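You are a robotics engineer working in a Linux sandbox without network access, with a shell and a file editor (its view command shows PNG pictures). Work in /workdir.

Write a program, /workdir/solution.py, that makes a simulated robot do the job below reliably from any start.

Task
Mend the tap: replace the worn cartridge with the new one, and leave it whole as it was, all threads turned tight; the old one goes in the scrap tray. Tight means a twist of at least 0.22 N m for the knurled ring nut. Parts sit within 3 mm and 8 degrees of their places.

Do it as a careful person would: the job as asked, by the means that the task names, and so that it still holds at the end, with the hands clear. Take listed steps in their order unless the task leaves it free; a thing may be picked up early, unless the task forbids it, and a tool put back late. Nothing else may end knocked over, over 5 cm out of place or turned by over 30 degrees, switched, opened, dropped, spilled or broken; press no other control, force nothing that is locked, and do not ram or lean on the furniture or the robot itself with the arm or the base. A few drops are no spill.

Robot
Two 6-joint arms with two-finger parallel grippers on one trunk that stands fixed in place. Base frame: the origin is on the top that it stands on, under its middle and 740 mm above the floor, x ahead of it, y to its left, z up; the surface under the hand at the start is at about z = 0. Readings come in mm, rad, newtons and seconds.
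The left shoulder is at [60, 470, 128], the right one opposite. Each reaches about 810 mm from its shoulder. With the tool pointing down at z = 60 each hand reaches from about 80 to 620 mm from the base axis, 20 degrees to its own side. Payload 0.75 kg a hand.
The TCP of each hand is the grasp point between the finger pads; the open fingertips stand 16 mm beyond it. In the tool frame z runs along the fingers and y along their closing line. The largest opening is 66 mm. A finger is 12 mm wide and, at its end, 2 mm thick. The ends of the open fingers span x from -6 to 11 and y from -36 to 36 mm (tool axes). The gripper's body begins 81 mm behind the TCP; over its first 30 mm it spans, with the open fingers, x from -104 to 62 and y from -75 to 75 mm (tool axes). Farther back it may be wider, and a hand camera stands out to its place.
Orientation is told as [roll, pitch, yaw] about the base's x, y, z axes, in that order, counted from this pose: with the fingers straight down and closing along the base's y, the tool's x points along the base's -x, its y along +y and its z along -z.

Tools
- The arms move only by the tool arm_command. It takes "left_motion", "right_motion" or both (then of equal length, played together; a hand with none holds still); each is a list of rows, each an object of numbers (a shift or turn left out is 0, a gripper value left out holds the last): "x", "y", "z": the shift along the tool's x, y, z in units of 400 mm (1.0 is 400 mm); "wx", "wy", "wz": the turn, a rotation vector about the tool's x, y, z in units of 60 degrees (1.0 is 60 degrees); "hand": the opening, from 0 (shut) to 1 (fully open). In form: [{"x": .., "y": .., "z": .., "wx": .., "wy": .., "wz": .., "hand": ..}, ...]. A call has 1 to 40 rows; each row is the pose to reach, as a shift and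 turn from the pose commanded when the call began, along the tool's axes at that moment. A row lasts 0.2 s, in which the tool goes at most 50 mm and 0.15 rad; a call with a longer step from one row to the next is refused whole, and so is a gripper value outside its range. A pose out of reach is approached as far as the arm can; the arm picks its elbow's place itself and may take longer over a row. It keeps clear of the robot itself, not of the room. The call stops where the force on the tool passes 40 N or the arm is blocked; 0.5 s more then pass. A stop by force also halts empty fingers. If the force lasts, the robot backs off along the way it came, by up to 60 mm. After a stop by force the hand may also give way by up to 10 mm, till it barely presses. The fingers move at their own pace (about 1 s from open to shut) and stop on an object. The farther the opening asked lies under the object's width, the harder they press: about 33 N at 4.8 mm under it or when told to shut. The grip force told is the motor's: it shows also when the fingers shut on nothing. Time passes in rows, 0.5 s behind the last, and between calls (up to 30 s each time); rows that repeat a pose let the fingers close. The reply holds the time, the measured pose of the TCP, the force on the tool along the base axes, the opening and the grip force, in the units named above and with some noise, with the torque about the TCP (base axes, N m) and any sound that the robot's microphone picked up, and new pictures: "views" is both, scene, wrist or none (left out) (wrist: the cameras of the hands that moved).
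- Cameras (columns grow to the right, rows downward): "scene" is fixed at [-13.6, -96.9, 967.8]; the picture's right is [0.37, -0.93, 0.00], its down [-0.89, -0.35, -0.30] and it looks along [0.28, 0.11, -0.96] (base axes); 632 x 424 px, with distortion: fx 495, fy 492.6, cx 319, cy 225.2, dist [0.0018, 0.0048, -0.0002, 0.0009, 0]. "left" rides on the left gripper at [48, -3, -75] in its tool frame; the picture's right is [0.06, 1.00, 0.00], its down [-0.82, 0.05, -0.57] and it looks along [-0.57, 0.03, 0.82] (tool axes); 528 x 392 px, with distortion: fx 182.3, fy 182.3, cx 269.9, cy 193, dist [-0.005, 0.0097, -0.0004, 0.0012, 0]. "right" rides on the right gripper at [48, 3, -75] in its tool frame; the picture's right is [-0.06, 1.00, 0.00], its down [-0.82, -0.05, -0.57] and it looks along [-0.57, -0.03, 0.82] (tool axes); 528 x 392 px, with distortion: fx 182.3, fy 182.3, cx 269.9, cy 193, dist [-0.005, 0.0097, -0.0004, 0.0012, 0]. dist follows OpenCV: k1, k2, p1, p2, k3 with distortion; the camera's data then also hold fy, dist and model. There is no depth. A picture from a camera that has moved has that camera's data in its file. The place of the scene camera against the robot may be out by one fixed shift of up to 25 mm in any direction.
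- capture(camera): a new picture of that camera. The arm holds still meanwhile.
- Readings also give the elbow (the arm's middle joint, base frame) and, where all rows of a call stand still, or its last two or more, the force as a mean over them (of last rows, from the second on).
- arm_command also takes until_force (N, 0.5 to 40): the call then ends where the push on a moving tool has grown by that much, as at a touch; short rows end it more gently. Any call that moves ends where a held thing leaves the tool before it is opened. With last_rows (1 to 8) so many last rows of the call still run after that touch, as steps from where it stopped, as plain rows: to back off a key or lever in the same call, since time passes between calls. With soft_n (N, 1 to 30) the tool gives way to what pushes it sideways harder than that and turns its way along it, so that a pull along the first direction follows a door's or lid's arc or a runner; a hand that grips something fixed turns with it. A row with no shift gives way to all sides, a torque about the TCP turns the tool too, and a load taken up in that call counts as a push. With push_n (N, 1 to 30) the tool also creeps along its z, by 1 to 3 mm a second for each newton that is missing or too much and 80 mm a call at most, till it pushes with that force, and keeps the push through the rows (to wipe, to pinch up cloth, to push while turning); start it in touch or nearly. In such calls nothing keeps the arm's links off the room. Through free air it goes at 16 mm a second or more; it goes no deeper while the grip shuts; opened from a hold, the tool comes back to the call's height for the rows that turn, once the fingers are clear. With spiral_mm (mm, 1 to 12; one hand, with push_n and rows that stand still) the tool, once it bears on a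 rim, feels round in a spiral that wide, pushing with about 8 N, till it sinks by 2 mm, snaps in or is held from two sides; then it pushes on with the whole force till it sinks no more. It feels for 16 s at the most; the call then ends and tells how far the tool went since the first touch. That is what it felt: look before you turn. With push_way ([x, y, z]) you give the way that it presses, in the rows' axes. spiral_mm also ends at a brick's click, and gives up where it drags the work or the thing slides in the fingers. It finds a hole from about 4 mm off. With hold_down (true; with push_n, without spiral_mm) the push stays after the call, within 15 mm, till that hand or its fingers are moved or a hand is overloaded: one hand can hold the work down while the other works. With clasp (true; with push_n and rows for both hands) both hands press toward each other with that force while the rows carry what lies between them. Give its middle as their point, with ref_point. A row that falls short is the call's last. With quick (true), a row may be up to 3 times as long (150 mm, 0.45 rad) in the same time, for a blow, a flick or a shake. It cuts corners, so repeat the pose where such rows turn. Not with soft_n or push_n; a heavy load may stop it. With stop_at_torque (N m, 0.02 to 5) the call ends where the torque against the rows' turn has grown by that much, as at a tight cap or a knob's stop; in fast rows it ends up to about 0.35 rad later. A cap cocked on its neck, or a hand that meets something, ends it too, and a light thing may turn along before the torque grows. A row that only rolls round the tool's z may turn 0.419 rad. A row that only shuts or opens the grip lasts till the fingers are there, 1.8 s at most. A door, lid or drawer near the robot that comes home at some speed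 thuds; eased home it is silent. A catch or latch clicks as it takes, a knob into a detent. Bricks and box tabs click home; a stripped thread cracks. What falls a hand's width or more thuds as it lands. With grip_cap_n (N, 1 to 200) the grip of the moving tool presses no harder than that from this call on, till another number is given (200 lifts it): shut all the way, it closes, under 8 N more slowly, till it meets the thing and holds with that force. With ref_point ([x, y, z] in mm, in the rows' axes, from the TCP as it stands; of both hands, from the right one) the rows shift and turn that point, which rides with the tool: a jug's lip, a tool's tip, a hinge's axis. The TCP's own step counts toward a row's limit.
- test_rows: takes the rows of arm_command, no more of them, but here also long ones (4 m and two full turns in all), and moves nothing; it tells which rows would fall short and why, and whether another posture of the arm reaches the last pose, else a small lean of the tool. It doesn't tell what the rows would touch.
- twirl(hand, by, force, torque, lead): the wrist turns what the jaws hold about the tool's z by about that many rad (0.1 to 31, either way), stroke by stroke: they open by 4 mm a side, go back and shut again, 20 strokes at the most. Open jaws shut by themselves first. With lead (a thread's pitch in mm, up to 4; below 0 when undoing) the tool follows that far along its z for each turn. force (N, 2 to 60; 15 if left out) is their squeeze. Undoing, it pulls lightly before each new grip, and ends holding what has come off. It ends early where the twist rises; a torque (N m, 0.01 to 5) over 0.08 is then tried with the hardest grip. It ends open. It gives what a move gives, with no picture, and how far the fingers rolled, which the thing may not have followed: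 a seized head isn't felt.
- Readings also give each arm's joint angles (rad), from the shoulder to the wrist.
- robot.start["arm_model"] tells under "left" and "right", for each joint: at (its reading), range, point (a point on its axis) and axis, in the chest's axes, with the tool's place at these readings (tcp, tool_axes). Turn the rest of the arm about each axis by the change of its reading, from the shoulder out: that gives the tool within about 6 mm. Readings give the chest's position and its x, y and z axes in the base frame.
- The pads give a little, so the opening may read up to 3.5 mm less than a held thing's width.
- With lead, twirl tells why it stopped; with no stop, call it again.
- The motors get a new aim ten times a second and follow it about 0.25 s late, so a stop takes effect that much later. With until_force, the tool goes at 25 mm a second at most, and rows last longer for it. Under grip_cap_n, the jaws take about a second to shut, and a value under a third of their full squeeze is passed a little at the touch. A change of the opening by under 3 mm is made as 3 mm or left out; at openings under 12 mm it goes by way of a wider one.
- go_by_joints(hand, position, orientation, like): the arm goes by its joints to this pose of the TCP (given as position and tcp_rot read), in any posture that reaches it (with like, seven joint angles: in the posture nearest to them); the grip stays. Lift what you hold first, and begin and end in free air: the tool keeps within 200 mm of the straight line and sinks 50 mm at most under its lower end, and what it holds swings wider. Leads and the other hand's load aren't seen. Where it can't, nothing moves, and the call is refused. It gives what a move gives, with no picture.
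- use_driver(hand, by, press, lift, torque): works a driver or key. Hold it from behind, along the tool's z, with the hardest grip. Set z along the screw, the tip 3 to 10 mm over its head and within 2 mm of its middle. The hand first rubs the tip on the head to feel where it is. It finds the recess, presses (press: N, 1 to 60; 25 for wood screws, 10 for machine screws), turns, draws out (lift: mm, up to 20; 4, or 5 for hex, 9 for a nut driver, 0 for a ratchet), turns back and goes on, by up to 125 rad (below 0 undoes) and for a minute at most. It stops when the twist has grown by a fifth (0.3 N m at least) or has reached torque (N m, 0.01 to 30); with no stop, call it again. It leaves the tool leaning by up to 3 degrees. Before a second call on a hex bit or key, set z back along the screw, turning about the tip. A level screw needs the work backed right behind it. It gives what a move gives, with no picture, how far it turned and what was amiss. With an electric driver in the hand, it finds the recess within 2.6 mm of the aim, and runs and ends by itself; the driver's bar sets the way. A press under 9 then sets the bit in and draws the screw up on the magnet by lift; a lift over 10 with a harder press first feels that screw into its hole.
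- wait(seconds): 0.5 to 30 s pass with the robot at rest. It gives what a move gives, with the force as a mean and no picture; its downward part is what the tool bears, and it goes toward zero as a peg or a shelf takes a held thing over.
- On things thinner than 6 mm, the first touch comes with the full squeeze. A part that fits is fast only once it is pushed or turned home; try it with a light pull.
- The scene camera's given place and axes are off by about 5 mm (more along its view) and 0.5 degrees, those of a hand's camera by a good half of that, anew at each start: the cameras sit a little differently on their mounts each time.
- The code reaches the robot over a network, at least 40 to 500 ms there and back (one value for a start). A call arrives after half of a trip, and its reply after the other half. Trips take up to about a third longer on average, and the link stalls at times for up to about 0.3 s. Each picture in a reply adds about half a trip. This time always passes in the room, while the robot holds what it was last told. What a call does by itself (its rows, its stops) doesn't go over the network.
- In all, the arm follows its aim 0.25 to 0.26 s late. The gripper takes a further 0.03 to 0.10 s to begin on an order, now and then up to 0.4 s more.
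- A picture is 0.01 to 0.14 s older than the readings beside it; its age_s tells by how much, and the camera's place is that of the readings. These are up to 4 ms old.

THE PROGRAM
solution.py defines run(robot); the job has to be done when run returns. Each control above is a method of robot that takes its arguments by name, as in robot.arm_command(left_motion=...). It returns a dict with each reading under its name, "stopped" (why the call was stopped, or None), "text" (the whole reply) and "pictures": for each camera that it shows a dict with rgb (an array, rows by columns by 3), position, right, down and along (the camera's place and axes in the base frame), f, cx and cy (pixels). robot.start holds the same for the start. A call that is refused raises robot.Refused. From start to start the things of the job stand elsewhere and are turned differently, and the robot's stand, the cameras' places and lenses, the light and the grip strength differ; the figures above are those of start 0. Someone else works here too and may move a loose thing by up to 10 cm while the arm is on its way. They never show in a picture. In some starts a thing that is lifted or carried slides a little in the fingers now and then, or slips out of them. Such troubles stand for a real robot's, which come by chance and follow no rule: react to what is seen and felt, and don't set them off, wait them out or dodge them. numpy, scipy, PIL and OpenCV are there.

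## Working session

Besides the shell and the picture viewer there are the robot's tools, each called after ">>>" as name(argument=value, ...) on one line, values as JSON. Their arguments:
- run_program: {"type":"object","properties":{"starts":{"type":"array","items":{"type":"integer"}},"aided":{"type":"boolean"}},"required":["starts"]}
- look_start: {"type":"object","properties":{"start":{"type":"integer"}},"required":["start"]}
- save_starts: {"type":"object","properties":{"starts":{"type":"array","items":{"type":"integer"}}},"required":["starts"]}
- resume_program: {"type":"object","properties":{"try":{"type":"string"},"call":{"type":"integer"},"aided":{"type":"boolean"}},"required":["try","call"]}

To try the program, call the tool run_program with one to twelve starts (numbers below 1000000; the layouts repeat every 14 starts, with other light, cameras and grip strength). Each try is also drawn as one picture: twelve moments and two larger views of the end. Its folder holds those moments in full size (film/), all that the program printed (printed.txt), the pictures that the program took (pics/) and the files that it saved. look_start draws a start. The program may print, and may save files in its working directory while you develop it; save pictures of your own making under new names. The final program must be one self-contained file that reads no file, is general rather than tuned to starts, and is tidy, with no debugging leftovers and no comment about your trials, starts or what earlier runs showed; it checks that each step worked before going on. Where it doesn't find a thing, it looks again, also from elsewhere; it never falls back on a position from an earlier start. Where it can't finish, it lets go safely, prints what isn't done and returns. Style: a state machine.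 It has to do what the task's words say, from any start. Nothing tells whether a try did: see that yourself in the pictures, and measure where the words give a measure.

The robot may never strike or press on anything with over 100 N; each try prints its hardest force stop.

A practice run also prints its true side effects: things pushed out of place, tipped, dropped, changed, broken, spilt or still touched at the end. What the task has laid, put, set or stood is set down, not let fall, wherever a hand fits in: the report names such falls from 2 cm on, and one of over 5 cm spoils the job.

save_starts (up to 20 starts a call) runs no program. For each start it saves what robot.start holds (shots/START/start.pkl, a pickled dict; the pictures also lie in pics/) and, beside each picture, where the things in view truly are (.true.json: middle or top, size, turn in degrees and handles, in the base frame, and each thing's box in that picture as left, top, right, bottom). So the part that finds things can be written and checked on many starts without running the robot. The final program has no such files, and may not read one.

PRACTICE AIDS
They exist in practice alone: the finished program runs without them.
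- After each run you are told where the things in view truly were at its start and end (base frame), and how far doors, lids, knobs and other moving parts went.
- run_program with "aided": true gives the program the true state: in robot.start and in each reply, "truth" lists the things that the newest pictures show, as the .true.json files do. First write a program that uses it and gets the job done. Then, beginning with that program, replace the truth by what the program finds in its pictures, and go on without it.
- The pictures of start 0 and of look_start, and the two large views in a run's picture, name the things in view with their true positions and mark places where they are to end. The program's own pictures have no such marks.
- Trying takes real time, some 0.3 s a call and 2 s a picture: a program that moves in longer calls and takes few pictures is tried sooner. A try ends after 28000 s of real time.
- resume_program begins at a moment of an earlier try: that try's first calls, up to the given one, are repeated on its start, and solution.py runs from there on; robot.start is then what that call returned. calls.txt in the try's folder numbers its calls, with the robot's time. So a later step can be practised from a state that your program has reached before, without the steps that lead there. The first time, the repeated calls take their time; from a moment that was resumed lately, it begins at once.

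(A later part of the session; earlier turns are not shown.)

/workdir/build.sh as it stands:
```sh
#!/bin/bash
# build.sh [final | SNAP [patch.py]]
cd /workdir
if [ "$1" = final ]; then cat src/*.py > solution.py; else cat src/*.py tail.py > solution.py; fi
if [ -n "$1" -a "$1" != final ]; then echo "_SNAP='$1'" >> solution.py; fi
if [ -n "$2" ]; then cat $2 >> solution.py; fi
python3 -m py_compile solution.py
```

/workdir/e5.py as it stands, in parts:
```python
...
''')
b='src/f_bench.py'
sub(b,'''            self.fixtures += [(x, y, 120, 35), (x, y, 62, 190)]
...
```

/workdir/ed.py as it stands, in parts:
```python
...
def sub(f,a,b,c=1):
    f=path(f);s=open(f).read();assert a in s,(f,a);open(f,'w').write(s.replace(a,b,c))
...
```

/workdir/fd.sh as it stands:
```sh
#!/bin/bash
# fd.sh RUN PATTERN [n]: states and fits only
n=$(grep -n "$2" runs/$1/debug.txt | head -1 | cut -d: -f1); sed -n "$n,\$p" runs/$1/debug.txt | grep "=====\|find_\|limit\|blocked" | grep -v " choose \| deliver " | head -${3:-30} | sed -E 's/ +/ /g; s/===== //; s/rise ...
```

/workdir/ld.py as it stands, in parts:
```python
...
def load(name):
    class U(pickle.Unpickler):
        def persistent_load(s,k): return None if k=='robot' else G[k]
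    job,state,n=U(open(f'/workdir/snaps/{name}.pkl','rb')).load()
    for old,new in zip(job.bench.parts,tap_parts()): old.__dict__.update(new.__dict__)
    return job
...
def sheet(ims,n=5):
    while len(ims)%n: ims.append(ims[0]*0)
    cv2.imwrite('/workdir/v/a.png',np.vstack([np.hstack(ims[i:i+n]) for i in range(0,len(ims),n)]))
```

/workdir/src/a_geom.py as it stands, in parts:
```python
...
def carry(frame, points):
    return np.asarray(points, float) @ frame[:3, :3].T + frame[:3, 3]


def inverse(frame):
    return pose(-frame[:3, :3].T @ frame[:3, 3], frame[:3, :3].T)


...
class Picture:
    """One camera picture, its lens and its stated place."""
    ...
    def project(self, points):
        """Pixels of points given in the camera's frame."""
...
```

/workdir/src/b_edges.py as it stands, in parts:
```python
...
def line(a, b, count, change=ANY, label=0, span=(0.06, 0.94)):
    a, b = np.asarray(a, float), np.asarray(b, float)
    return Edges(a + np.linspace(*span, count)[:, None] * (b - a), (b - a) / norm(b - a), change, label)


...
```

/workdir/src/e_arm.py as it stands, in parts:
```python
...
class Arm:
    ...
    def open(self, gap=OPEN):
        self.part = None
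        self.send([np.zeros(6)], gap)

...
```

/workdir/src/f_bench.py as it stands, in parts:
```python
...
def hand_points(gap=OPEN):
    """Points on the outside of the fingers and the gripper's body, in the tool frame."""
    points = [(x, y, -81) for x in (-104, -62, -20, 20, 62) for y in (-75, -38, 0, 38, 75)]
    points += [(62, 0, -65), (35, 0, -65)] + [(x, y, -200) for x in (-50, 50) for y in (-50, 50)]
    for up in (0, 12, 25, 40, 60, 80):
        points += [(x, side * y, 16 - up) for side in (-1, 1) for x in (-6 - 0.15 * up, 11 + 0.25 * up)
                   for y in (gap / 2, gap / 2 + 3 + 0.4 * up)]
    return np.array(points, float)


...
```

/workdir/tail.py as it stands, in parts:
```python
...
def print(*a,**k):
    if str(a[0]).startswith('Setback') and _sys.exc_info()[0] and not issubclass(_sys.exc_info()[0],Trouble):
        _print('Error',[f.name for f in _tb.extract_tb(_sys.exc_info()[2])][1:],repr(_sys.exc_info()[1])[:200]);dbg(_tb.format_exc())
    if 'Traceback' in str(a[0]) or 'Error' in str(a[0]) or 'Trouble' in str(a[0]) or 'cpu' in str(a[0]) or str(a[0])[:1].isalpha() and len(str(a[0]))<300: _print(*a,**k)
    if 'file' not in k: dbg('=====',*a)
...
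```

```bash
cd /workdir && sed -n 341,700p src/g_job.py
```

```text
        if self.part in bench.stack:
            return self.tighten if self.part is bench.nut else self.check_seat
        if self.part is bench.worn and bench.in_tray(bench.loose[self.part][:3, 3]):
            return self.check_tray
        return self.fetch

    def deliver(self):
        """Decides where the part in the hand goes."""
        bench, arm = self.bench, self.arm
        if self.part is bench.worn:
            return self.scrap if bench.tray is not None and arm.chain.reaches(bench.tray[:3, 3], 120) else self.park
        due = self.part is next(part for part in bench.parts if part not in self.done)
        return self.put_on if due and arm is self.main and bench.can_mount(arm) else self.park

    def strike_off(self):
        """Forgets the place where the present part was thought to be."""
        bench = self.bench
        if self.part in bench.stack:
            bench.stack.remove(self.part)
        self.last_place = carry(bench.loose.pop(self.part, bench.seat(self.part)), self.part.middle)

    def missing(self):
        self.strike_off()
        raise Trouble(f"the {self.part.name} is not where it was")

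    def doubt(self):
        """After a grip that has failed, has the part looked at more closely; what fails again was not the part."""
        if self.part in self.fallen or self.part in self.bench.loose:
            self.strike_off()
            self.duds += [self.last_place] * (self.part in self.fallen and self.arm.gap < 4)
        self.fallen.add(self.part)
        return self.recover

    def take_off(self):
        """Grips the topmost part of the tap."""
        fit = self.view_top()
        if fit is None:
            return self.missing
        self.grip_top(self.part, fit)
        return self.lift_off

    def unscrew(self):
        """Turns the ring nut off stroke by stroke, with a light pull after each."""
        bench, fit = self.bench, self.view_top()
        if fit is None:
            return self.missing
        if fit.rise > 3 or fit.crooked:
            self.grip_top(bench.nut, fit)
            if self.lifts():
                return self.lift_off
        low, high = bench.stroke(self.arm)
        for turned in np.arange(0, 40, high - low):
            rise = min(fit.rise + PITCH * turned / (2 * np.pi), max(fit.rise, 6))
            self.grip_nut(level_with(fit.pose, bench.seat(bench.nut, rise)), low)
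            self.arm.roll(low - high)
            if self.lifts():
                return self.lift_off
        raise Trouble("the ring nut does not come off")

    def lift_off(self):
        """Draws the part in the hand up off the tap."""
        bench, arm = self.bench, self.arm
        bench.stack.remove(self.part)
        if arm.load[2, 2] > np.cos(7 * DEG):
            self.slide_to(bench.top() + 12)
        else:
            arm.go(pose((bench.top() + 12 - carry(arm.load, self.part.shell)[:, 2].min()) * UP) @ arm.tool, pace=5)
            self.look()
        return self.deliver

    def arm_onward(self):
        """The arm that brings the present part to its end."""
        if self.part is self.bench.worn and self.bench.tray is not None:
            return min(self.arms, key=lambda arm: arm.chain.distance(self.bench.tray[:3, 3]))
        return self.main

    def park(self):
        """Stands the part in the hand on a bare spot, if it can on one that the arm which is to take it on reaches."""
        bench, arm = self.bench, self.arm
        for onward in (self.arm_onward(), arm):
            for spot in bench.free_spots([arm, onward], arm.load[:3, 3]):
                tool = bench.placing(arm, spot)
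                if tool is None or bench.grip(onward, self.part, upright(spot, heading((tool @ arm.grasp)[:3, 0]))) is None:
                    continue
                if bench.route(arm, pose(30 * UP) @ tool) is not None:
                    self.travel(pose(30 * UP) @ tool)
                    self.look()
                    self.set_down(spot)
                    if bench.loose[self.part][2, 2] < 0.9:
                        self.strike_off()
                    return self.choose
        raise Trouble(f"there is no room for the {self.part.name}")

    def fetch(self):
        """Picks a part up from the table, once a close look has shown it where it was expected."""
        bench, part = self.bench, self.part
        arms = sorted(self.arms, key=lambda arm: arm is not self.arm_onward())
        for _ in range(5):
            frame = bench.loose[part]
            arm = next((arm for arm in arms if bench.any_grip(arm, part, frame) is not None), None)
            if arm is None:
                raise Trouble(f"no hand can get at the {part.name}")
            self.use(arm)
            planned = bench.any_grip(arm, part, frame)
            self.travel(backed(planned, 62))
            view = self.look()
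            fit = find_again(view, part, bench.loose[part])
            if fit.score < (0.45 if frame[2, 2] > 0.9 else 0.25):
                fit = bench.find([view], part, frame[:3, 3], 130)
            if fit is None:
                return self.missing
            frame = bench.loose[part] = level_with(fit.pose, upright(fit.pose[:3, 3])) if fit.pose[2, 2] > 0.99 else fit.pose
            tool = bench.any_grip(arm, part, frame)
            if tool is not None and apart(tool, planned) < 14:
                self.take_hold(part, frame, tool)
                del bench.loose[part]
                arm.go(pose(20 * UP) @ arm.tool, pace=12)
                self.look()
                return self.deliver
        raise Trouble(f"the {part.name} is not seen clearly")

    def scrap(self):
        """Stands the worn cartridge in the middle of the tray."""
        bench, arm = self.bench, self.arm
        for _ in range(4):
            spot = np.r_[bench.tray[:2, 3], 4]
            tool = bench.placing(arm, spot)
            if tool is None:
                return self.park
            self.travel(pose(42 * UP) @ tool)
            bench.tray = find_tray(self.look())
            if bench.tray is None:
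                return self.park
            if norm(bench.tray[:2, 3] - spot[:2]) < 25:
                self.set_down(np.r_[bench.tray[:2, 3], 4])
                return self.choose
        raise Trouble("the tray is not seen clearly")

    def check_tray(self):
        """Makes sure by sight that the worn cartridge is in the tray."""
        bench, place = self.bench, self.bench.loose[self.part][:3, 3]
        for view in chain([self.look()], islice(self.views_round(place), 3)):
            fit, tray = bench.find([view], self.part, place, 130, 0.4, True), find_tray(view)
            if fit and tray is not None:
                bench.loose[self.part], bench.tray = fit.pose, tray
                if bench.in_tray(carry(fit.pose, self.part.middle)):
                    self.done.add(self.part)
                return self.choose
        return self.missing

    def put_on(self):
        """Puts the part in the hand on the tap: the nut is started on its thread, the others are pushed home."""
        bench, arm, part, yaw = self.bench, self.arm, self.part, self.bench.hand_yaw
        self.travel(bench.mounting(arm, bench.top() + 20, yaw))
        self.sight_tap(self.look(), bench.stack)
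        if not bench.can_mount(arm):
            return self.park
        if part is bench.nut:
            low, high = bench.stroke(arm)
            yaw = arm.chain.bearing(bench.tap) + high
            self.travel(bench.mounting(arm, bench.top() + 20, yaw))
        arm.settle(bench.mounting(arm, bench.top() + 15, yaw), side=2, height=4, lean=0.8, tries=3)
        self.link.snapped = False
        if part is bench.nut:
            self.lower_on(np.zeros(3))
            arm.roll(high - low, push_n=5)
        elif any(self.lower_on(aim) < part.entry - 3.5 for aim in np.r_[np.zeros((1, 3)), spots(2.2, 0, 6)]):
            arm.press(FIRM_PUSH, -bench.tap[:3, 2], self.on_tap()[2] - part.seat + 4)
        else:
            self.slide_to(bench.top() + 12)
            raise Trouble(f"the {part.name} does not go on")
        bench.stack.append(part)
        self.let_go()
        return self.choose

    def check_seat(self):
        """Makes sure by sight, and by its snap if it has one, that the topmost part is home."""
        bench, part, fit = self.bench, self.part, self.view_top()
        if fit is None:
            return self.missing
        askew = abs(gap_between(bench.seat(part), fit.pose)[5]) * part.has_handle
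        print(f"    it sits {fit.rise:.1f} mm over its seat{' and has snapped in' * self.link.snapped}")
        if fit.rise > 14 or fit.crooked or askew > 4.5 * DEG:
            return self.take_off
        sure = self.link.snapped or self.pushes[part] > 1
        if fit.rise < (2.7 if sure else 1.2) and (sure or part is bench.new):
            self.done.add(part)
            self.link.snapped = False
            return self.choose
        return self.push_home if self.pushes[part] < 2 else self.take_off

    def push_home(self):
        """Presses on the topmost part with the fingertips."""
        bench, arm, part = self.bench, self.arm, self.part
        self.pushes[part] += 1
        self.link.snapped = False
        fit = self.view_top()
        if fit is None:
            return self.missing
        tool = hand_on(bench.seat(part, max(fit.rise, 0)), part.ledge + 16, bench.hand_yaw, 2.5)
        arm.go(backed(tool, 12), pace=20)
        arm.settle(backed(tool, 8), side=1.2, height=3)
        arm.open(38 if part is bench.shroud else 0)
        arm.press(FIRM_PUSH + 1.5 * self.pushes[part], -bench.tap[:3, 2], 15 + fit.rise)
        arm.go(backed(arm.tool, 6), pace=10)
        arm.open()
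        return self.check_seat

    def tighten(self):
        """Turns the ring nut on stroke by stroke till it is tight, and makes sure by sight that it is down."""
        bench, fit = self.bench, self.view_top()
        if fit is None:
            return self.missing
        if fit.rise > 12.5 or fit.crooked:
            return self.unscrew
        low, high = bench.stroke(self.arm)
        for turned in np.arange(0, 2 * np.pi * (max(fit.rise, 0) / PITCH + 1.5), high - low):
            rise = max(fit.rise - PITCH * turned / (2 * np.pi), 0)
            self.grip_nut(level_with(fit.pose, bench.seat(bench.nut, rise)), high)
            if fit.rise > 5 and not turned:
                self.arm.roll(high - low, push_n=5)
            elif self.turn_tight(low):
                break
        else:
            raise Trouble("the ring nut does not get tight")
        self.let_go()
        fit = self.view_top()
        if fit and fit.rise > 1.8:
            print(f"Setback: the ring nut has jammed {fit.rise:.1f} mm over its seat")
            return self.unscrew
        self.done.add(bench.nut)
        return self.choose

    def recover(self):
        """Gets the hand free after a setback, and finds out what has become of the part."""
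        bench, arm, part = self.bench, self.arm, self.arm and self.arm.part
        if self.main is None:
            return self.survey
        if part is None:
            arm.open()
            arm.go(backed(arm.tool, 30), pace=15)
            return self.choose
        self.last_place = carry(arm.load, part.middle)
        bench.loose.pop(part, None)
        if arm.gap < 4:
            self.fallen.add(part)
            bench.stack += [part] * (part not in bench.stack and norm(self.on_tap()[:2]) < 130)
            arm.part = None
            arm.go(backed(arm.tool, 30), pace=15)
            arm.open()
            return self.choose
        if norm(self.on_tap()[:2]) < 25 and self.on_tap()[2] < bench.top() + 3:
            bench.stack += [part] * (part not in bench.stack)
            self.fallen.add(part)
            self.let_go()
            return self.choose
        sunk = arm.gap < arm.width - 7
        arm.width, arm.grasp = arm.gap, pose(24 * sunk * UP) @ arm.grasp
        arm.go(pose(20 * UP) @ arm.tool, pace=12)
        self.look()
        return self.park if sunk else self.deliver

    def leads(self, tried):
        """Places where the lost part may lie, each with the score that is enough to believe it: where it last was on
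        the table, where the table has changed since the start, and what looks like it in more and more views."""
        bench, part = self.bench, self.part
        if self.last_place[2] < 50 and all(norm(place - self.last_place) > 30 for place in tried):
            yield self.last_place, 0.35
        for arm in self.arms:
            self.stand_aside(arm)
        cells = bench.cells_for(part, self.last_place, 600, self.duds)
        places = changed_places(bench.views[2], self.scene_view(), cells, self.last_place)
        for number, place in enumerate(places, 1):
            yield place, 0.3 if number == len(places) else 0.45
        for view in self.views_round(self.last_place):
            lead = bench.find([view], part, self.last_place, 450, 0.3, True, tried)
            if lead:
                yield carry(lead.pose, part.middle), 0.45

    def search(self):
        """Looks for a part whose place is not known, and makes sure of each lead from close by."""
        bench, part, tried, fits = self.bench, self.part, list(self.duds), []
        self.fallen.add(part)
        for place, enough in self.leads(tried):
            bench.loose[part] = upright(place * [1, 1, 0])
            close = list(self.views_over(place, [100, 135, 170], [20, 60, -20]))
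            del bench.loose[part]
            tried.append(place)
            fits += filter(None, [close and bench.find(close, part, place, 50, 0.25, True)])
            if fits and best(fits).score > enough:
                break
        if not fits:
            bench.stack.append(part)
            self.duds.clear()
            raise Trouble(f"the {part.name} is not found on the table")
        bench.loose[part] = best(fits).pose
        return self.choose

    def search_tray(self):
        for view in self.views_round(self.arm.tool[:3, 3]):
            self.bench.tray = find_tray(view)
            if self.bench.tray is not None:
                return self.choose
        raise Trouble("the tray is not found")

    def withdraw(self):
        """Puts down what is still in the hand, takes the hand out of the way and says how the job stands."""
        arm = self.arm
        if arm and arm.part and arm.part not in self.bench.stack:
            with suppress(Exception):
                self.part = arm.part
                self.park()
        if arm and arm.part and arm.part not in self.bench.stack:
            with suppress(Exception):
                arm.shift(-carry(arm.load, arm.part.shell)[:, 2].min() * UP, pace=5, until_force=10)
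        if arm:
            with suppress(Exception):
                arm.open()
                arm.go(backed(arm.tool, 30), pace=15)
                self.stand_aside(arm)
        undone = [part.name for part in self.bench.parts if part not in self.done]
        print(f"Not done: these are not in their places: {', '.join(undone)}." if undone else "The tap is mended.")


def run(robot):
    Job(robot).run()
```

```bash
cd /workdir && cat ld.py | head -80; cat t28.py; cat t29.py | head -40; cat chaos.py; cat ch.sh; cat tail.py
```

```text
"load a snap offline with the current sources"
import pickle,numpy as np,glob
G={'__name__':'x'}
exec(compile(''.join(open(f).read() for f in sorted(glob.glob('/workdir/src/*.py'))),'sol','exec'),G)
globals().update({k:v for k,v in G.items() if not k.startswith('__')})
np.set_printoptions(precision=1,suppress=True,linewidth=200)
def load(name):
    class U(pickle.Unpickler):
        def persistent_load(s,k): return None if k=='robot' else G[k]
    job,state,n=U(open(f'/workdir/snaps/{name}.pkl','rb')).load()
    for old,new in zip(job.bench.parts,tap_parts()): old.__dict__.update(new.__dict__)
    return job
import os
def runjob(run): return load(sorted((f[:-4] for f in os.listdir('/workdir/snaps') if f.startswith(run+'_')),key=lambda n:int(n.split('_')[-1]))[0])
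def runlog(run): return pickle.load(open(f'/workdir/runs/{run}/log.pkl','rb'))[0]
def logview(job,log,call):
    rep=log[call][2];job.link.readings.update(rep);side=list(rep['pictures'])[0];P=Picture(rep['pictures'][side])
    if side=='scene': v=View(P,pose(job.scene_shift)@P.place)
    else:
        arm=[a for a in job.arms if a.side==side][0];v=View(P,arm.tool@arm.camera(arm.camera_tilt),arm.tool,arm.gap)
    v.screens=job.bench.things();v.truth={t['name']:t for t in rep.get('truth') or [] if 'centre' in t};return v
def draw(view,fit=None,S=240,label='',shape=None,frame=None):
    P=view.picture
    if fit is not None and shape is None: pts,good=carry(fit.pose,fit.edges.points),fit.good
    else: pts=carry(frame,view.without(shape).edges(alone(shape),frame).points);good=np.ones(len(pts),bool)
    px=view.pixels(pts)
    c=(px.min(0)+px.max(0))/2;k=S/((px.max(0)-px.min(0)).max()+24)
    M=np.array([[k,0,S/2-k*c[0]],[0,k,S/2-k*c[1]]]);b=cv2.warpAffine(np.array(P.rgb,np.uint8)[...,::-1].copy(),M,(S,S),flags=cv2.INTER_CUBIC)
    for p,g in zip(px@M[:,:2].T+M[:,2],good): cv2.circle(b,tuple(int(round(v)) for v in p),1,(0,255,255) if g else (255,0,255),-1)
    cv2.putText(b,label,(4,12),0,.4,(255,255,255));return b
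def sheet(ims,n=5):
    while len(ims)%n: ims.append(ims[0]*0)
    cv2.imwrite('/workdir/v/a.png',np.vstack([np.hstack(ims[i:i+n]) for i in range(0,len(ims),n)]))
from ld import *
import sys
job=load(sys.argv[1]);b=job.bench;part=job.part;frame=b.loose[part];print(frame[:3],[np.array(f).round() for f in b.fixtures[6::7]][:24:4])
old=Bench.best_pose
def bp(self,arm,tools,merits,points,but=None,least=3.0):
    rooms=self.rooms(tools,points,but);posts=self.posts(but);n=0
    for k in np.argsort(-rooms):
        t=tools[k];ok=abs(arm.chain.roll_of(t))<ROLL_RANGE-0.1-0.7*lean_of(t),arm.chain.allows(t)
        P=carry(t,points);C=np.maximum(beside(P,posts),P[:,2:]-posts[:,3]);i,j=np.unravel_index(C.argmin(),C.shape)
        n+=1
        if n<8: print(arm.side,len(tools),round(rooms[k],1),ok,'way',t[:3,2].round(2)*100,'yaw',round(yaw_of_hand(t)/DEG),points[i],posts[j])
    return old(self,arm,tools,merits,points,but,least)
Bench.best_pose=bp
for arm in job.arms: print(b.any_grip(arm,part,frame) is not None)
from ld import *
run='033_start0';job,log=runjob(run),runlog(run);ims=[]
def show(call,side,S=440):
    v=logview(job,log,call);arm=[a for a in job.arms if a.side==side][0];T=arm.tool
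    box=lambda z:[(-104,-75,z),(62,-75,z),(62,75,z),(-104,75,z)]
    pts=np.array(box(-81)+box(-111)+[(0,0,16),(0,0,-200)],float);px=v.pixels(carry(T,pts))
    c=(px.min(0)+px.max(0))/2;k=S/((px.max(0)-px.min(0)).max()+30)
    M=np.array([[k,0,S/2-k*c[0]],[0,k,S/2-k*c[1]]]);rgb=255*(v.picture.rgb/255)**0.55
    b=cv2.warpAffine(np.array(rgb,np.uint8)[...,::-1].copy(),M,(S,S),flags=cv2.INTER_CUBIC);q=np.int32(px@M[:,:2].T+M[:,2])
    cv2.polylines(b,[q[:4]],True,(0,255,255));cv2.polylines(b,[q[4:8]],True,(255,0,255));cv2.line(b,tuple(q[8]),tuple(q[9]),(0,0,255));return b
for call,side in((3,'left'),(4,'right'),(5,'left')):
    try: ims.append(show(call,side))
    except Exception as e: print(call,e)
sheet(ims,3)
# dev: lets parts fall now and then during the real job.  SEED, DROPS = the deliveries at which it does; AWAY = share of drops in transit
def _patch(job):
    rng=np.random.default_rng([SEED,int(abs(job.link.readings['left_position'][0])*10)]);bench=job.bench;real=job.deliver;S=dict(n=-1,last=None,had=set())
    def deliver():
        p,arm=job.part,job.arm;dbg("   find_ deliver",(arm.grasp[:3,2]*100).round());key=(p.name.split()[0],bench.worn in job.done)
        if key in S['had'] or -arm.grasp[2,2]<0.97 or f'{key[0]}{int(key[1])}' not in DROPS.split() or arm is not job.main: return real()
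        S['had'].add(key);away=rng.uniform()<globals().get('AWAY',0)
        for k in range(500):
            off=rng.uniform(*((25,130) if away else OFF))*along(rng.uniform(0,6.3));lean=rng.uniform(*LEAN)*DEG
            tool=pose(off)@bench.mounting(arm,bench.top()+10,bench.hand_yaw)
            tool=moved(tool,np.r_[0,0,0,lean*along(rng.uniform(0,6.3))])
            low=rng.uniform(25,bench.top()+16) if away else bench.top()+rng.uniform(10,16)
            tool=pose((low-carry(tool@arm.grasp,p.shell)[:,2].min())*UP)@tool
            if bench.best_pose(arm,[tool],[0],np.r_[hand_points(),carry(arm.grasp,p.shell)],least=9) is not None and tool[0,3]>110 and bench.route(arm,tool) is not None: break
        job.travel(tool)
        arm.open(min(66,arm.width+8));arm.send([np.zeros(6)]*6);arm.send([np.zeros(6)],0);arm.part=p
        print(f'Dropped {p.name} off {norm(off):.0f} lean {lean/DEG:.0f} from {low:.0f}');return job.recover
    job.deliver=deliver
#!/bin/bash
# ch.sh SNAP "settings"
(echo "$2"; cat chaos.py) > p.py; ./build.sh "$1" p.py


# ==== dev tail
import pickle as _pk, time as _tm, traceback as _tb, sys as _sys
np.set_printoptions(precision=1, suppress=True, linewidth=220)
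_LOG=[];_N=[0];_TRUTH={};_DBG=open('debug.txt','w')
def dbg(*a): _print(*a,file=_DBG,flush=True)
_print=print
def print(*a,**k):
    if str(a[0]).startswith('Setback') and _sys.exc_info()[0] and not issubclass(_sys.exc_info()[0],Trouble):
        _print('Error',[f.name for f in _tb.extract_tb(_sys.exc_info()[2])][1:],repr(_sys.exc_info()[1])[:200]);dbg(_tb.format_exc())
    if 'Traceback' in str(a[0]) or 'Error' in str(a[0]) or 'Trouble' in str(a[0]) or 'cpu' in str(a[0]) or str(a[0])[:1].isalpha() and len(str(a[0]))<300: _print(*a,**k)
    if 'file' not in k: dbg('=====',*a)
class _Proxy:
    def __init__(s,r): s.r=r;s.start=r.start;s.Refused=r.Refused;_LOG.append(('start',None,r.start))
    def __getattr__(s,name):
        def f(**k):
            _N[0]+=1
            try: rep=getattr(s.r,name)(**k)
            except s.r.Refused as e:
                dbg(_N[0],'REFUSED',e);_LOG.append((name,k,str(e)));raise
            _LOG.append((name,k,rep))
            for t in rep.get('truth') or []:
                if 'centre' in t:_TRUTH[t['name']]=t
            fr=_sys._getframe(2);who=[]
            while fr and fr.f_code.co_name!='run': who.append(fr.f_code.co_name);fr=fr.f_back
            who='<'.join(w for w in who if w not in('send','follow'))
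            if name=='arm_command':
                h='left' if 'left_motion' in k else 'right';row=k[h+'_motion'][-1];arm=[a for a in _JOB[0].arms if a.side==h][0]
                p=np.array(rep[h+'_position']);old=arm.link.readings;arm.link.readings={**old,**rep};T=arm.tool;ld=''
                tap=_JOB[0].bench.tap
                if tap is not None and norm(T[:2,3]-tap[:2,3])<25:
                    X=inverse(tap)@(T@arm.grasp if arm.part else T);ld=f"{'part' if arm.part else 'tcp'}@tap {X[:3,3]} {X[:2,2]/DEG}"
                arm.link.readings=old
                extra=[l for l in rep['text'].split('\n') if not l.startswith(('left','right','chest','t:'))]
                dbg(_N[0],rep['t'],who,h[0],len(k[h+'_motion']),np.array([row['x'],row['y'],row['z']])*400,round(row['wz']*60),{a:b for a,b in k.items() if 'motion' not in a and a not in('views','push_way')} or '','|',T[:3,3],round(yaw_of_hand(T)/DEG),ld,'F',np.array(rep[h+'_contact_force']),'Tz',rep[h+'_wrist_torque'][2],'gap',rep[h+'_finger_gap'],(rep['stopped'] or '').replace('the force on the tool changed by as much as was asked','FORCE')[:150],' '.join(extra)[:300])
            else: dbg(_N[0],name,k,who)
            if 0: dbg('      truth',[(t['name'][:9],t['centre'],t['yaw'],t['tilt']) for t in rep['truth'] if 'centre' in t and 'leaf' not in t['name'] and 'tray' not in t['name']])
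            return rep
        return f
_JOB=[None];_SNAP=None
def _patch(job): pass
def _true(p):
    t=p and next((t for k,t in _TRUTH.items() if p[0].split()[0 if 'cart' in p[0] else -1] in k),None);return ('TRUE',t['centre'],t['tilt']) if t else ''
def _wrap_fit(obj,name):
    old=getattr(obj,name) if obj else globals()[name]
    def f(*a,**k):
        r=old(*a,**k);view=[x for x in a if isinstance(x,(View,list))][0];nv=len(view) if isinstance(view,list) else 1;view=view[0] if isinstance(view,list) else view;part=[x.name for x in a if isinstance(x,Part)]
        if r is None: dbg('      ',name,part,'None');return r
        rel=inverse(view.tool)@r.pose if name=='find_held' else r.pose
        dbg('      ',name,part,rel[:3,3],'axis',(rel[:3,2]*100).round(),f'{nv}v','yaw',round(heading(rel[:3,0])/DEG,1),'share',[round(r.share(l),2) for l in sorted(set(r.edges.label))],len(r.edges),'rise',round(getattr(r,'rise',0),2),'score',round(float(getattr(r,'score',0)),2),_true(part))
        _FITS.append((_N[0],name,r.edges.points,r.frame,r.good));return r
    setattr(obj,name,f) if obj else globals().__setitem__(name,f)
_FITS=[]
for _o,_n in((None,'find_held'),(None,'find_part'),(None,'find_again'),(None,'fit_tap_afresh'),(None,'fit_tap'),(None,'find_on_tap')):_wrap_fit(_o,_n)
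_cp=changed_places
def changed_places(*a):
    r=_cp(*a);dbg('       find_changed',r);return r
def run(robot):
    t0=_tm.process_time()
    try:
        proxy=_Proxy(robot)
        if _SNAP:
            class U(_pk.Unpickler):
                def persistent_load(s,k): return proxy if k=='robot' else globals()[k]
            job,state,_N[0]=U(open(f'/workdir/snaps/{_SNAP}.pkl','rb')).load();_JOB[0]=job
            for old,new in zip(job.bench.parts,tap_parts()): old.__dict__.update(new.__dict__)
            fresh=Job(type('R',(),dict(start=job.link.first))) if hasattr(job.link,'first') else None
            if fresh:
                for a,b in [(job,fresh),(job.bench,fresh.bench),(job.link,fresh.link)]+list(zip(job.arms,fresh.arms)):
                    for k,v in b.__dict__.items(): a.__dict__.setdefault(k,v)
            for x,y,r,top in job.bench.fixtures:
                if r==12 and top==40: job.bench.open&=(TABLE_CELLS[...,0]<x-10)|(np.abs(TABLE_CELLS[...,1]-y)>12)
            job.survey=getattr(job,state)
            _patch(job)
        else: _JOB[0]=Job(proxy);_JOB[0].link.first=robot.start;_patch(_JOB[0])
        _JOB[0].run()
    except Exception:
        print('Error',_JOB[0] and _JOB[0].part and _JOB[0].part.name,[f.name for f in _tb.extract_tb(_sys.exc_info()[2])][2:],_tb.format_exc().split('\n')[-2]);dbg(_tb.format_exc())
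    finally:
        _pk.dump((_LOG,_FITS),open('log.pkl','wb'));print('cpu',round(_tm.process_time()-t0))
```

```bash
cd /workdir && cat > t30.py <<'E'
from ld import *
D=pickle.load(open('runs/038_start4/hand.pkl','rb'));ims=[]
print(len(D))
for k,(rgb,lens,place,T) in enumerate(D):
    P=Picture.__new__(Picture);P.__dict__.update(lens)
    box=lambda z:[(-104,-75,z),(62,-75,z),(62,75,z),(-104,75,z)]
    pts=np.array(box(-81)+box(-111)+[(0,0,16),(0,0,-200)],float);px=P.project(carry(inverse(place)@T,pts));S=400
    c=(px.min(0)+px.max(0))/2;s=S/((px.max(0)-px.min(0)).max()+30)
    M=np.array([[s,0,S/2-s*c[0]],[0,s,S/2-s*c[1]]]);g=255*(np.float32(rgb)/255)**0.55
    b=cv2.warpAffine(np.array(g,np.uint8)[...,::-1].copy(),M,(S,S),flags=cv2.INTER_CUBIC);q=np.int32(px@M[:,:2].T+M[:,2])
    cv2.polylines(b,[q[:4]],True,(0,255,255));cv2.line(b,tuple(q[0]),tuple(q[3]),(0,0,255));cv2.line(b,tuple(q[8]),tuple(q[9]),(0,0,255));ims.append(b)
sheet(ims[0::2]+ims[1::2],3)
E
python3 t30.py
```

```text
12
```

View /workdir/v/a.png

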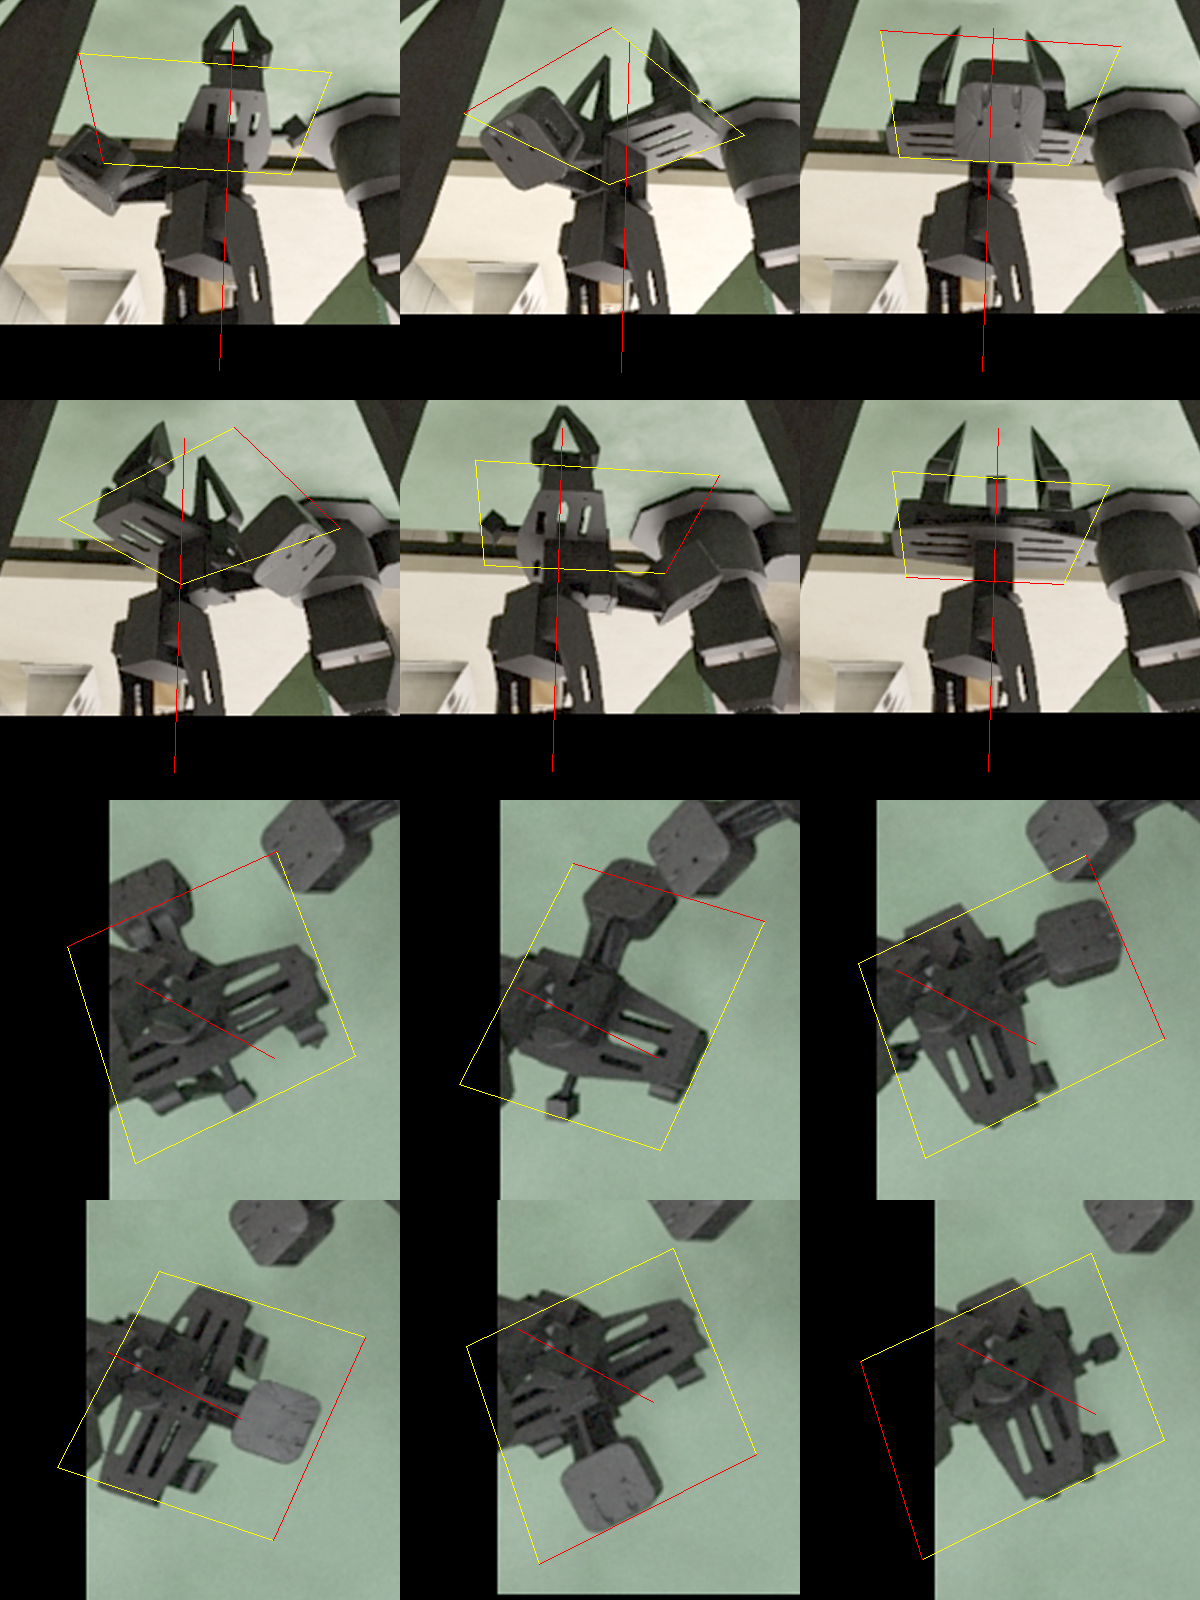

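```bash
cd /workdir && cat ed.py | head -20 && python3 - <<'E'
from ed import *
sub('src/f_bench.py','''    """Points on the outside of the fingers and the gripper's body, in the tool frame."""
    points = [(x, y, -81) for x in (-104, -62, -20, 20, 62) for y in (-75, -38, 0, 38, 75)]
    points += [(62, 0, -65), (35, 0, -65)] + [(x, y, -200) for x in (-50, 50) for y in (-50, 50)]
''','''    """Points on the outside of the hand, in the tool frame: the rail, the housings across it, the wrist, the fingers."""
    points = [(x, y, -81) for x in (-27, 27) for y in range(-75, 76, 25)] + [(0, y, -81) for y in (-75, 0, 75)]
    points += [(x, y, -81) for x in (-104, -78, -52) for y in (-27, 0, 27)] + [(-104, y, -130) for y in (-27, 27)]
    points += [(x, y, -65) for x in (38, 62) for y in (-9, 9)] + [(x, y, -200) for x in (-50, 50) for y in (-50, 50)]
''')
E
cat > t30.py <<'E'
from ld import *
D=pickle.load(open('runs/038_start4/hand.pkl','rb'));ims=[]
for k,(rgb,lens,place,T) in enumerate(D):
    P=Picture.__new__(Picture);P.__dict__.update(lens)
    pts=hand_points();px=P.project(carry(inverse(place)@T,pts));S=330
    c=(px.min(0)+px.max(0))/2;s=S/((px.max(0)-px.min(0)).max()+20)
    M=np.array([[s,0,S/2-s*c[0]],[0,s,S/2-s*c[1]]]);g=255*(np.float32(rgb)/255)**0.55
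    b=cv2.warpAffine(np.array(g,np.uint8)[...,::-1].copy(),M,(S,S),flags=cv2.INTER_CUBIC);q=np.int32(px@M[:,:2].T+M[:,2])
    for p in q: cv2.circle(b,tuple(p),2,(0,0,255),-1)
    ims.append(b)
sheet([ims[i] for i in (0,2,4,8,5,7)],3)
E
python3 t30.py; python3 t28.py 037_start5_76 | cut -c1-170
```

```text
def path(f): return '/workdir/src/'+f+'.py'*(not f.endswith('.py')) if '/' not in f and f[1]=='_' else f
def sub(f,a,b,c=1):
    f=path(f);s=open(f).read();assert a in s,(f,a);open(f,'w').write(s.replace(a,b,c))
def between(f,a,b,new):
    f=path(f);s=open(f).read();i=s.index(a);j=s.index(b,i) if b else len(s);open(f,'w').write(s[:i]+new+s[j:])
[[  0.6   0.1  -0.8 345.2]
 [ -0.8  -0.1  -0.6 -74.8]
 [ -0.2   1.    0.   19.5]] [array([ 685., -495.,   12.,   40.]), array([ 457., -402.,   12.,   40.]), array([ 397., -309.,   12.,   40.]), array([ 394., -216.,   12.,   
False
right 56 5.0 (True, True) way [ 10. -10. -99.] yaw -55 [-9.8 46.  -9. ] [391. -51.  12.  40.]
right 56 4.6 (True, True) way [ 21. -21. -96.] yaw -55 [ 31. -68. -94.] [221.7 -51.3  28.5 120.6]
right 56 3.9 (True, True) way [ 10. -21. -97.] yaw 125 [ 17.2 -46.   -9. ] [391. -51.  12.  40.]
right 56 3.8 (True, True) way [ 10. -10. -99.] yaw 125 [ 17.2 -46.   -9. ] [391. -75.  12.  40.]
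right 56 3.6 (True, True) way [ 10. -21. -97.] yaw -55 [-9.8 46.  -9. ] [391. -51.  12.  40.]
right 56 3.5 (True, True) way [ 21. -21. -96.] yaw 125 [ -29.2   81.  -111. ] [221.7 -51.3  28.5 120.6]
right 56 2.5 (True, True) way [ 10. -31. -95.] yaw -55 [-9.8 46.  -9. ] [391. -51.  12.  40.]
True
```

View /workdir/v/a.png

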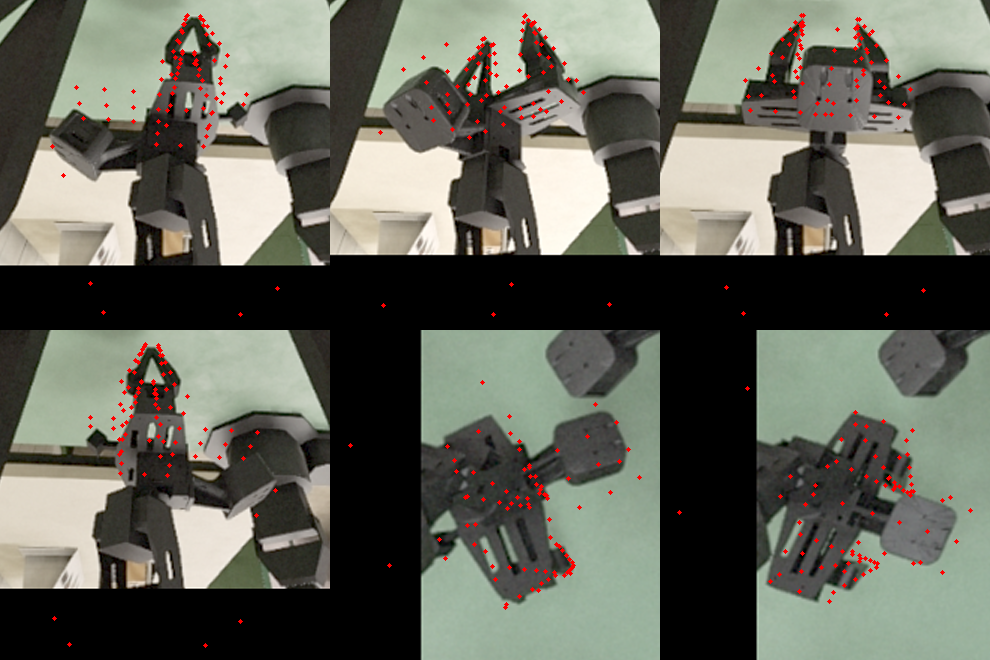

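```bash
cd /workdir && cat stop.py; ./build.sh 037_start5_76 stop.py; cat st.sh fs.sh
```

```text
# dev: ends the run when the part that is dealt with first stands upright on the table again
def _patch(job):
    real=job.choose;part=job.part
    def choose():
        nxt=real()
        if job.part is not part or nxt is None: print('Test over:',part.name,_true([part.name]));return None
        return nxt
    job.choose=choose
#!/bin/bash
# st.sh RUN [from line pattern]: the states of a run in brief
grep "=====" runs/$1/debug.txt | grep -v " choose \| deliver " | sed -E 's/===== +//; s/ s  / /; s/ cartridge//; s/ring //' | tr '\n' ';' | cut -c${2:-1}-; echo
#!/bin/bash
./fd.sh "$1" "$2" ${3:-40} 135 | sed -E "s/\['[a-z ]*'\] //; s/find_//; s/'TRUE', //; s/\.0,/,/g; s/axis //; s/ +/ /g; s/\[ /[/g; s/\. / /g"
```

>>> resume_program(try="037_start5", call=76, aided=true)

```text
start 5: the program ran to its end; ended at 358 s after 87 calls; force stops 0; side effects: none; picture: runs/039_start5/film.png
truly, at the start (base frame, mm): new cartridge middle [305.0, 24.0, 31.0], turned 59.0 degrees; chrome shroud middle [215.0, -50.0, 99.0], turned -90.0 degrees; tap lever middle [215.0, -82.0, 137.0], turned -90.0 degrees; scrap tray top [225.0, -400.0, 4.0], turned -90.0 degrees; scrap tray middle [225.0, -400.0, 15.0], turned -90.0 degrees; mixer tap leaflet middle [471.0, -168.0, 133.0], turned -89.0 degrees
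truly, at the end (base frame, mm): new cartridge middle [305.0, 24.0, 31.0], turned 59.0 degrees; chrome shroud middle [215.0, -50.0, 99.0], turned -90.0 degrees; tap lever middle [268.0, -194.0, 16.0], turned 113.0 degrees; worn cartridge middle [215.0, -50.0, 109.0], turned -90.0 degrees; scrap tray top [225.0, -400.0, 4.0], turned -90.0 degrees; scrap tray middle [225.0, -400.0, 15.0], turned -90.0 degrees; mixer tap leaflet middle [471.0, -168.0, 133.0], turned -89.0 degrees
Setback: the lever did not come down on the table
Setback: the lever did not come down on the table
Setback: the lever did not come down on the table
Setback: the lever did not come down on the table
Setback: the lever did not come down on the table
Not done: these are not in their places: worn cartridge, new cartridge, ring nut, shroud, lever.
cpu 16
```

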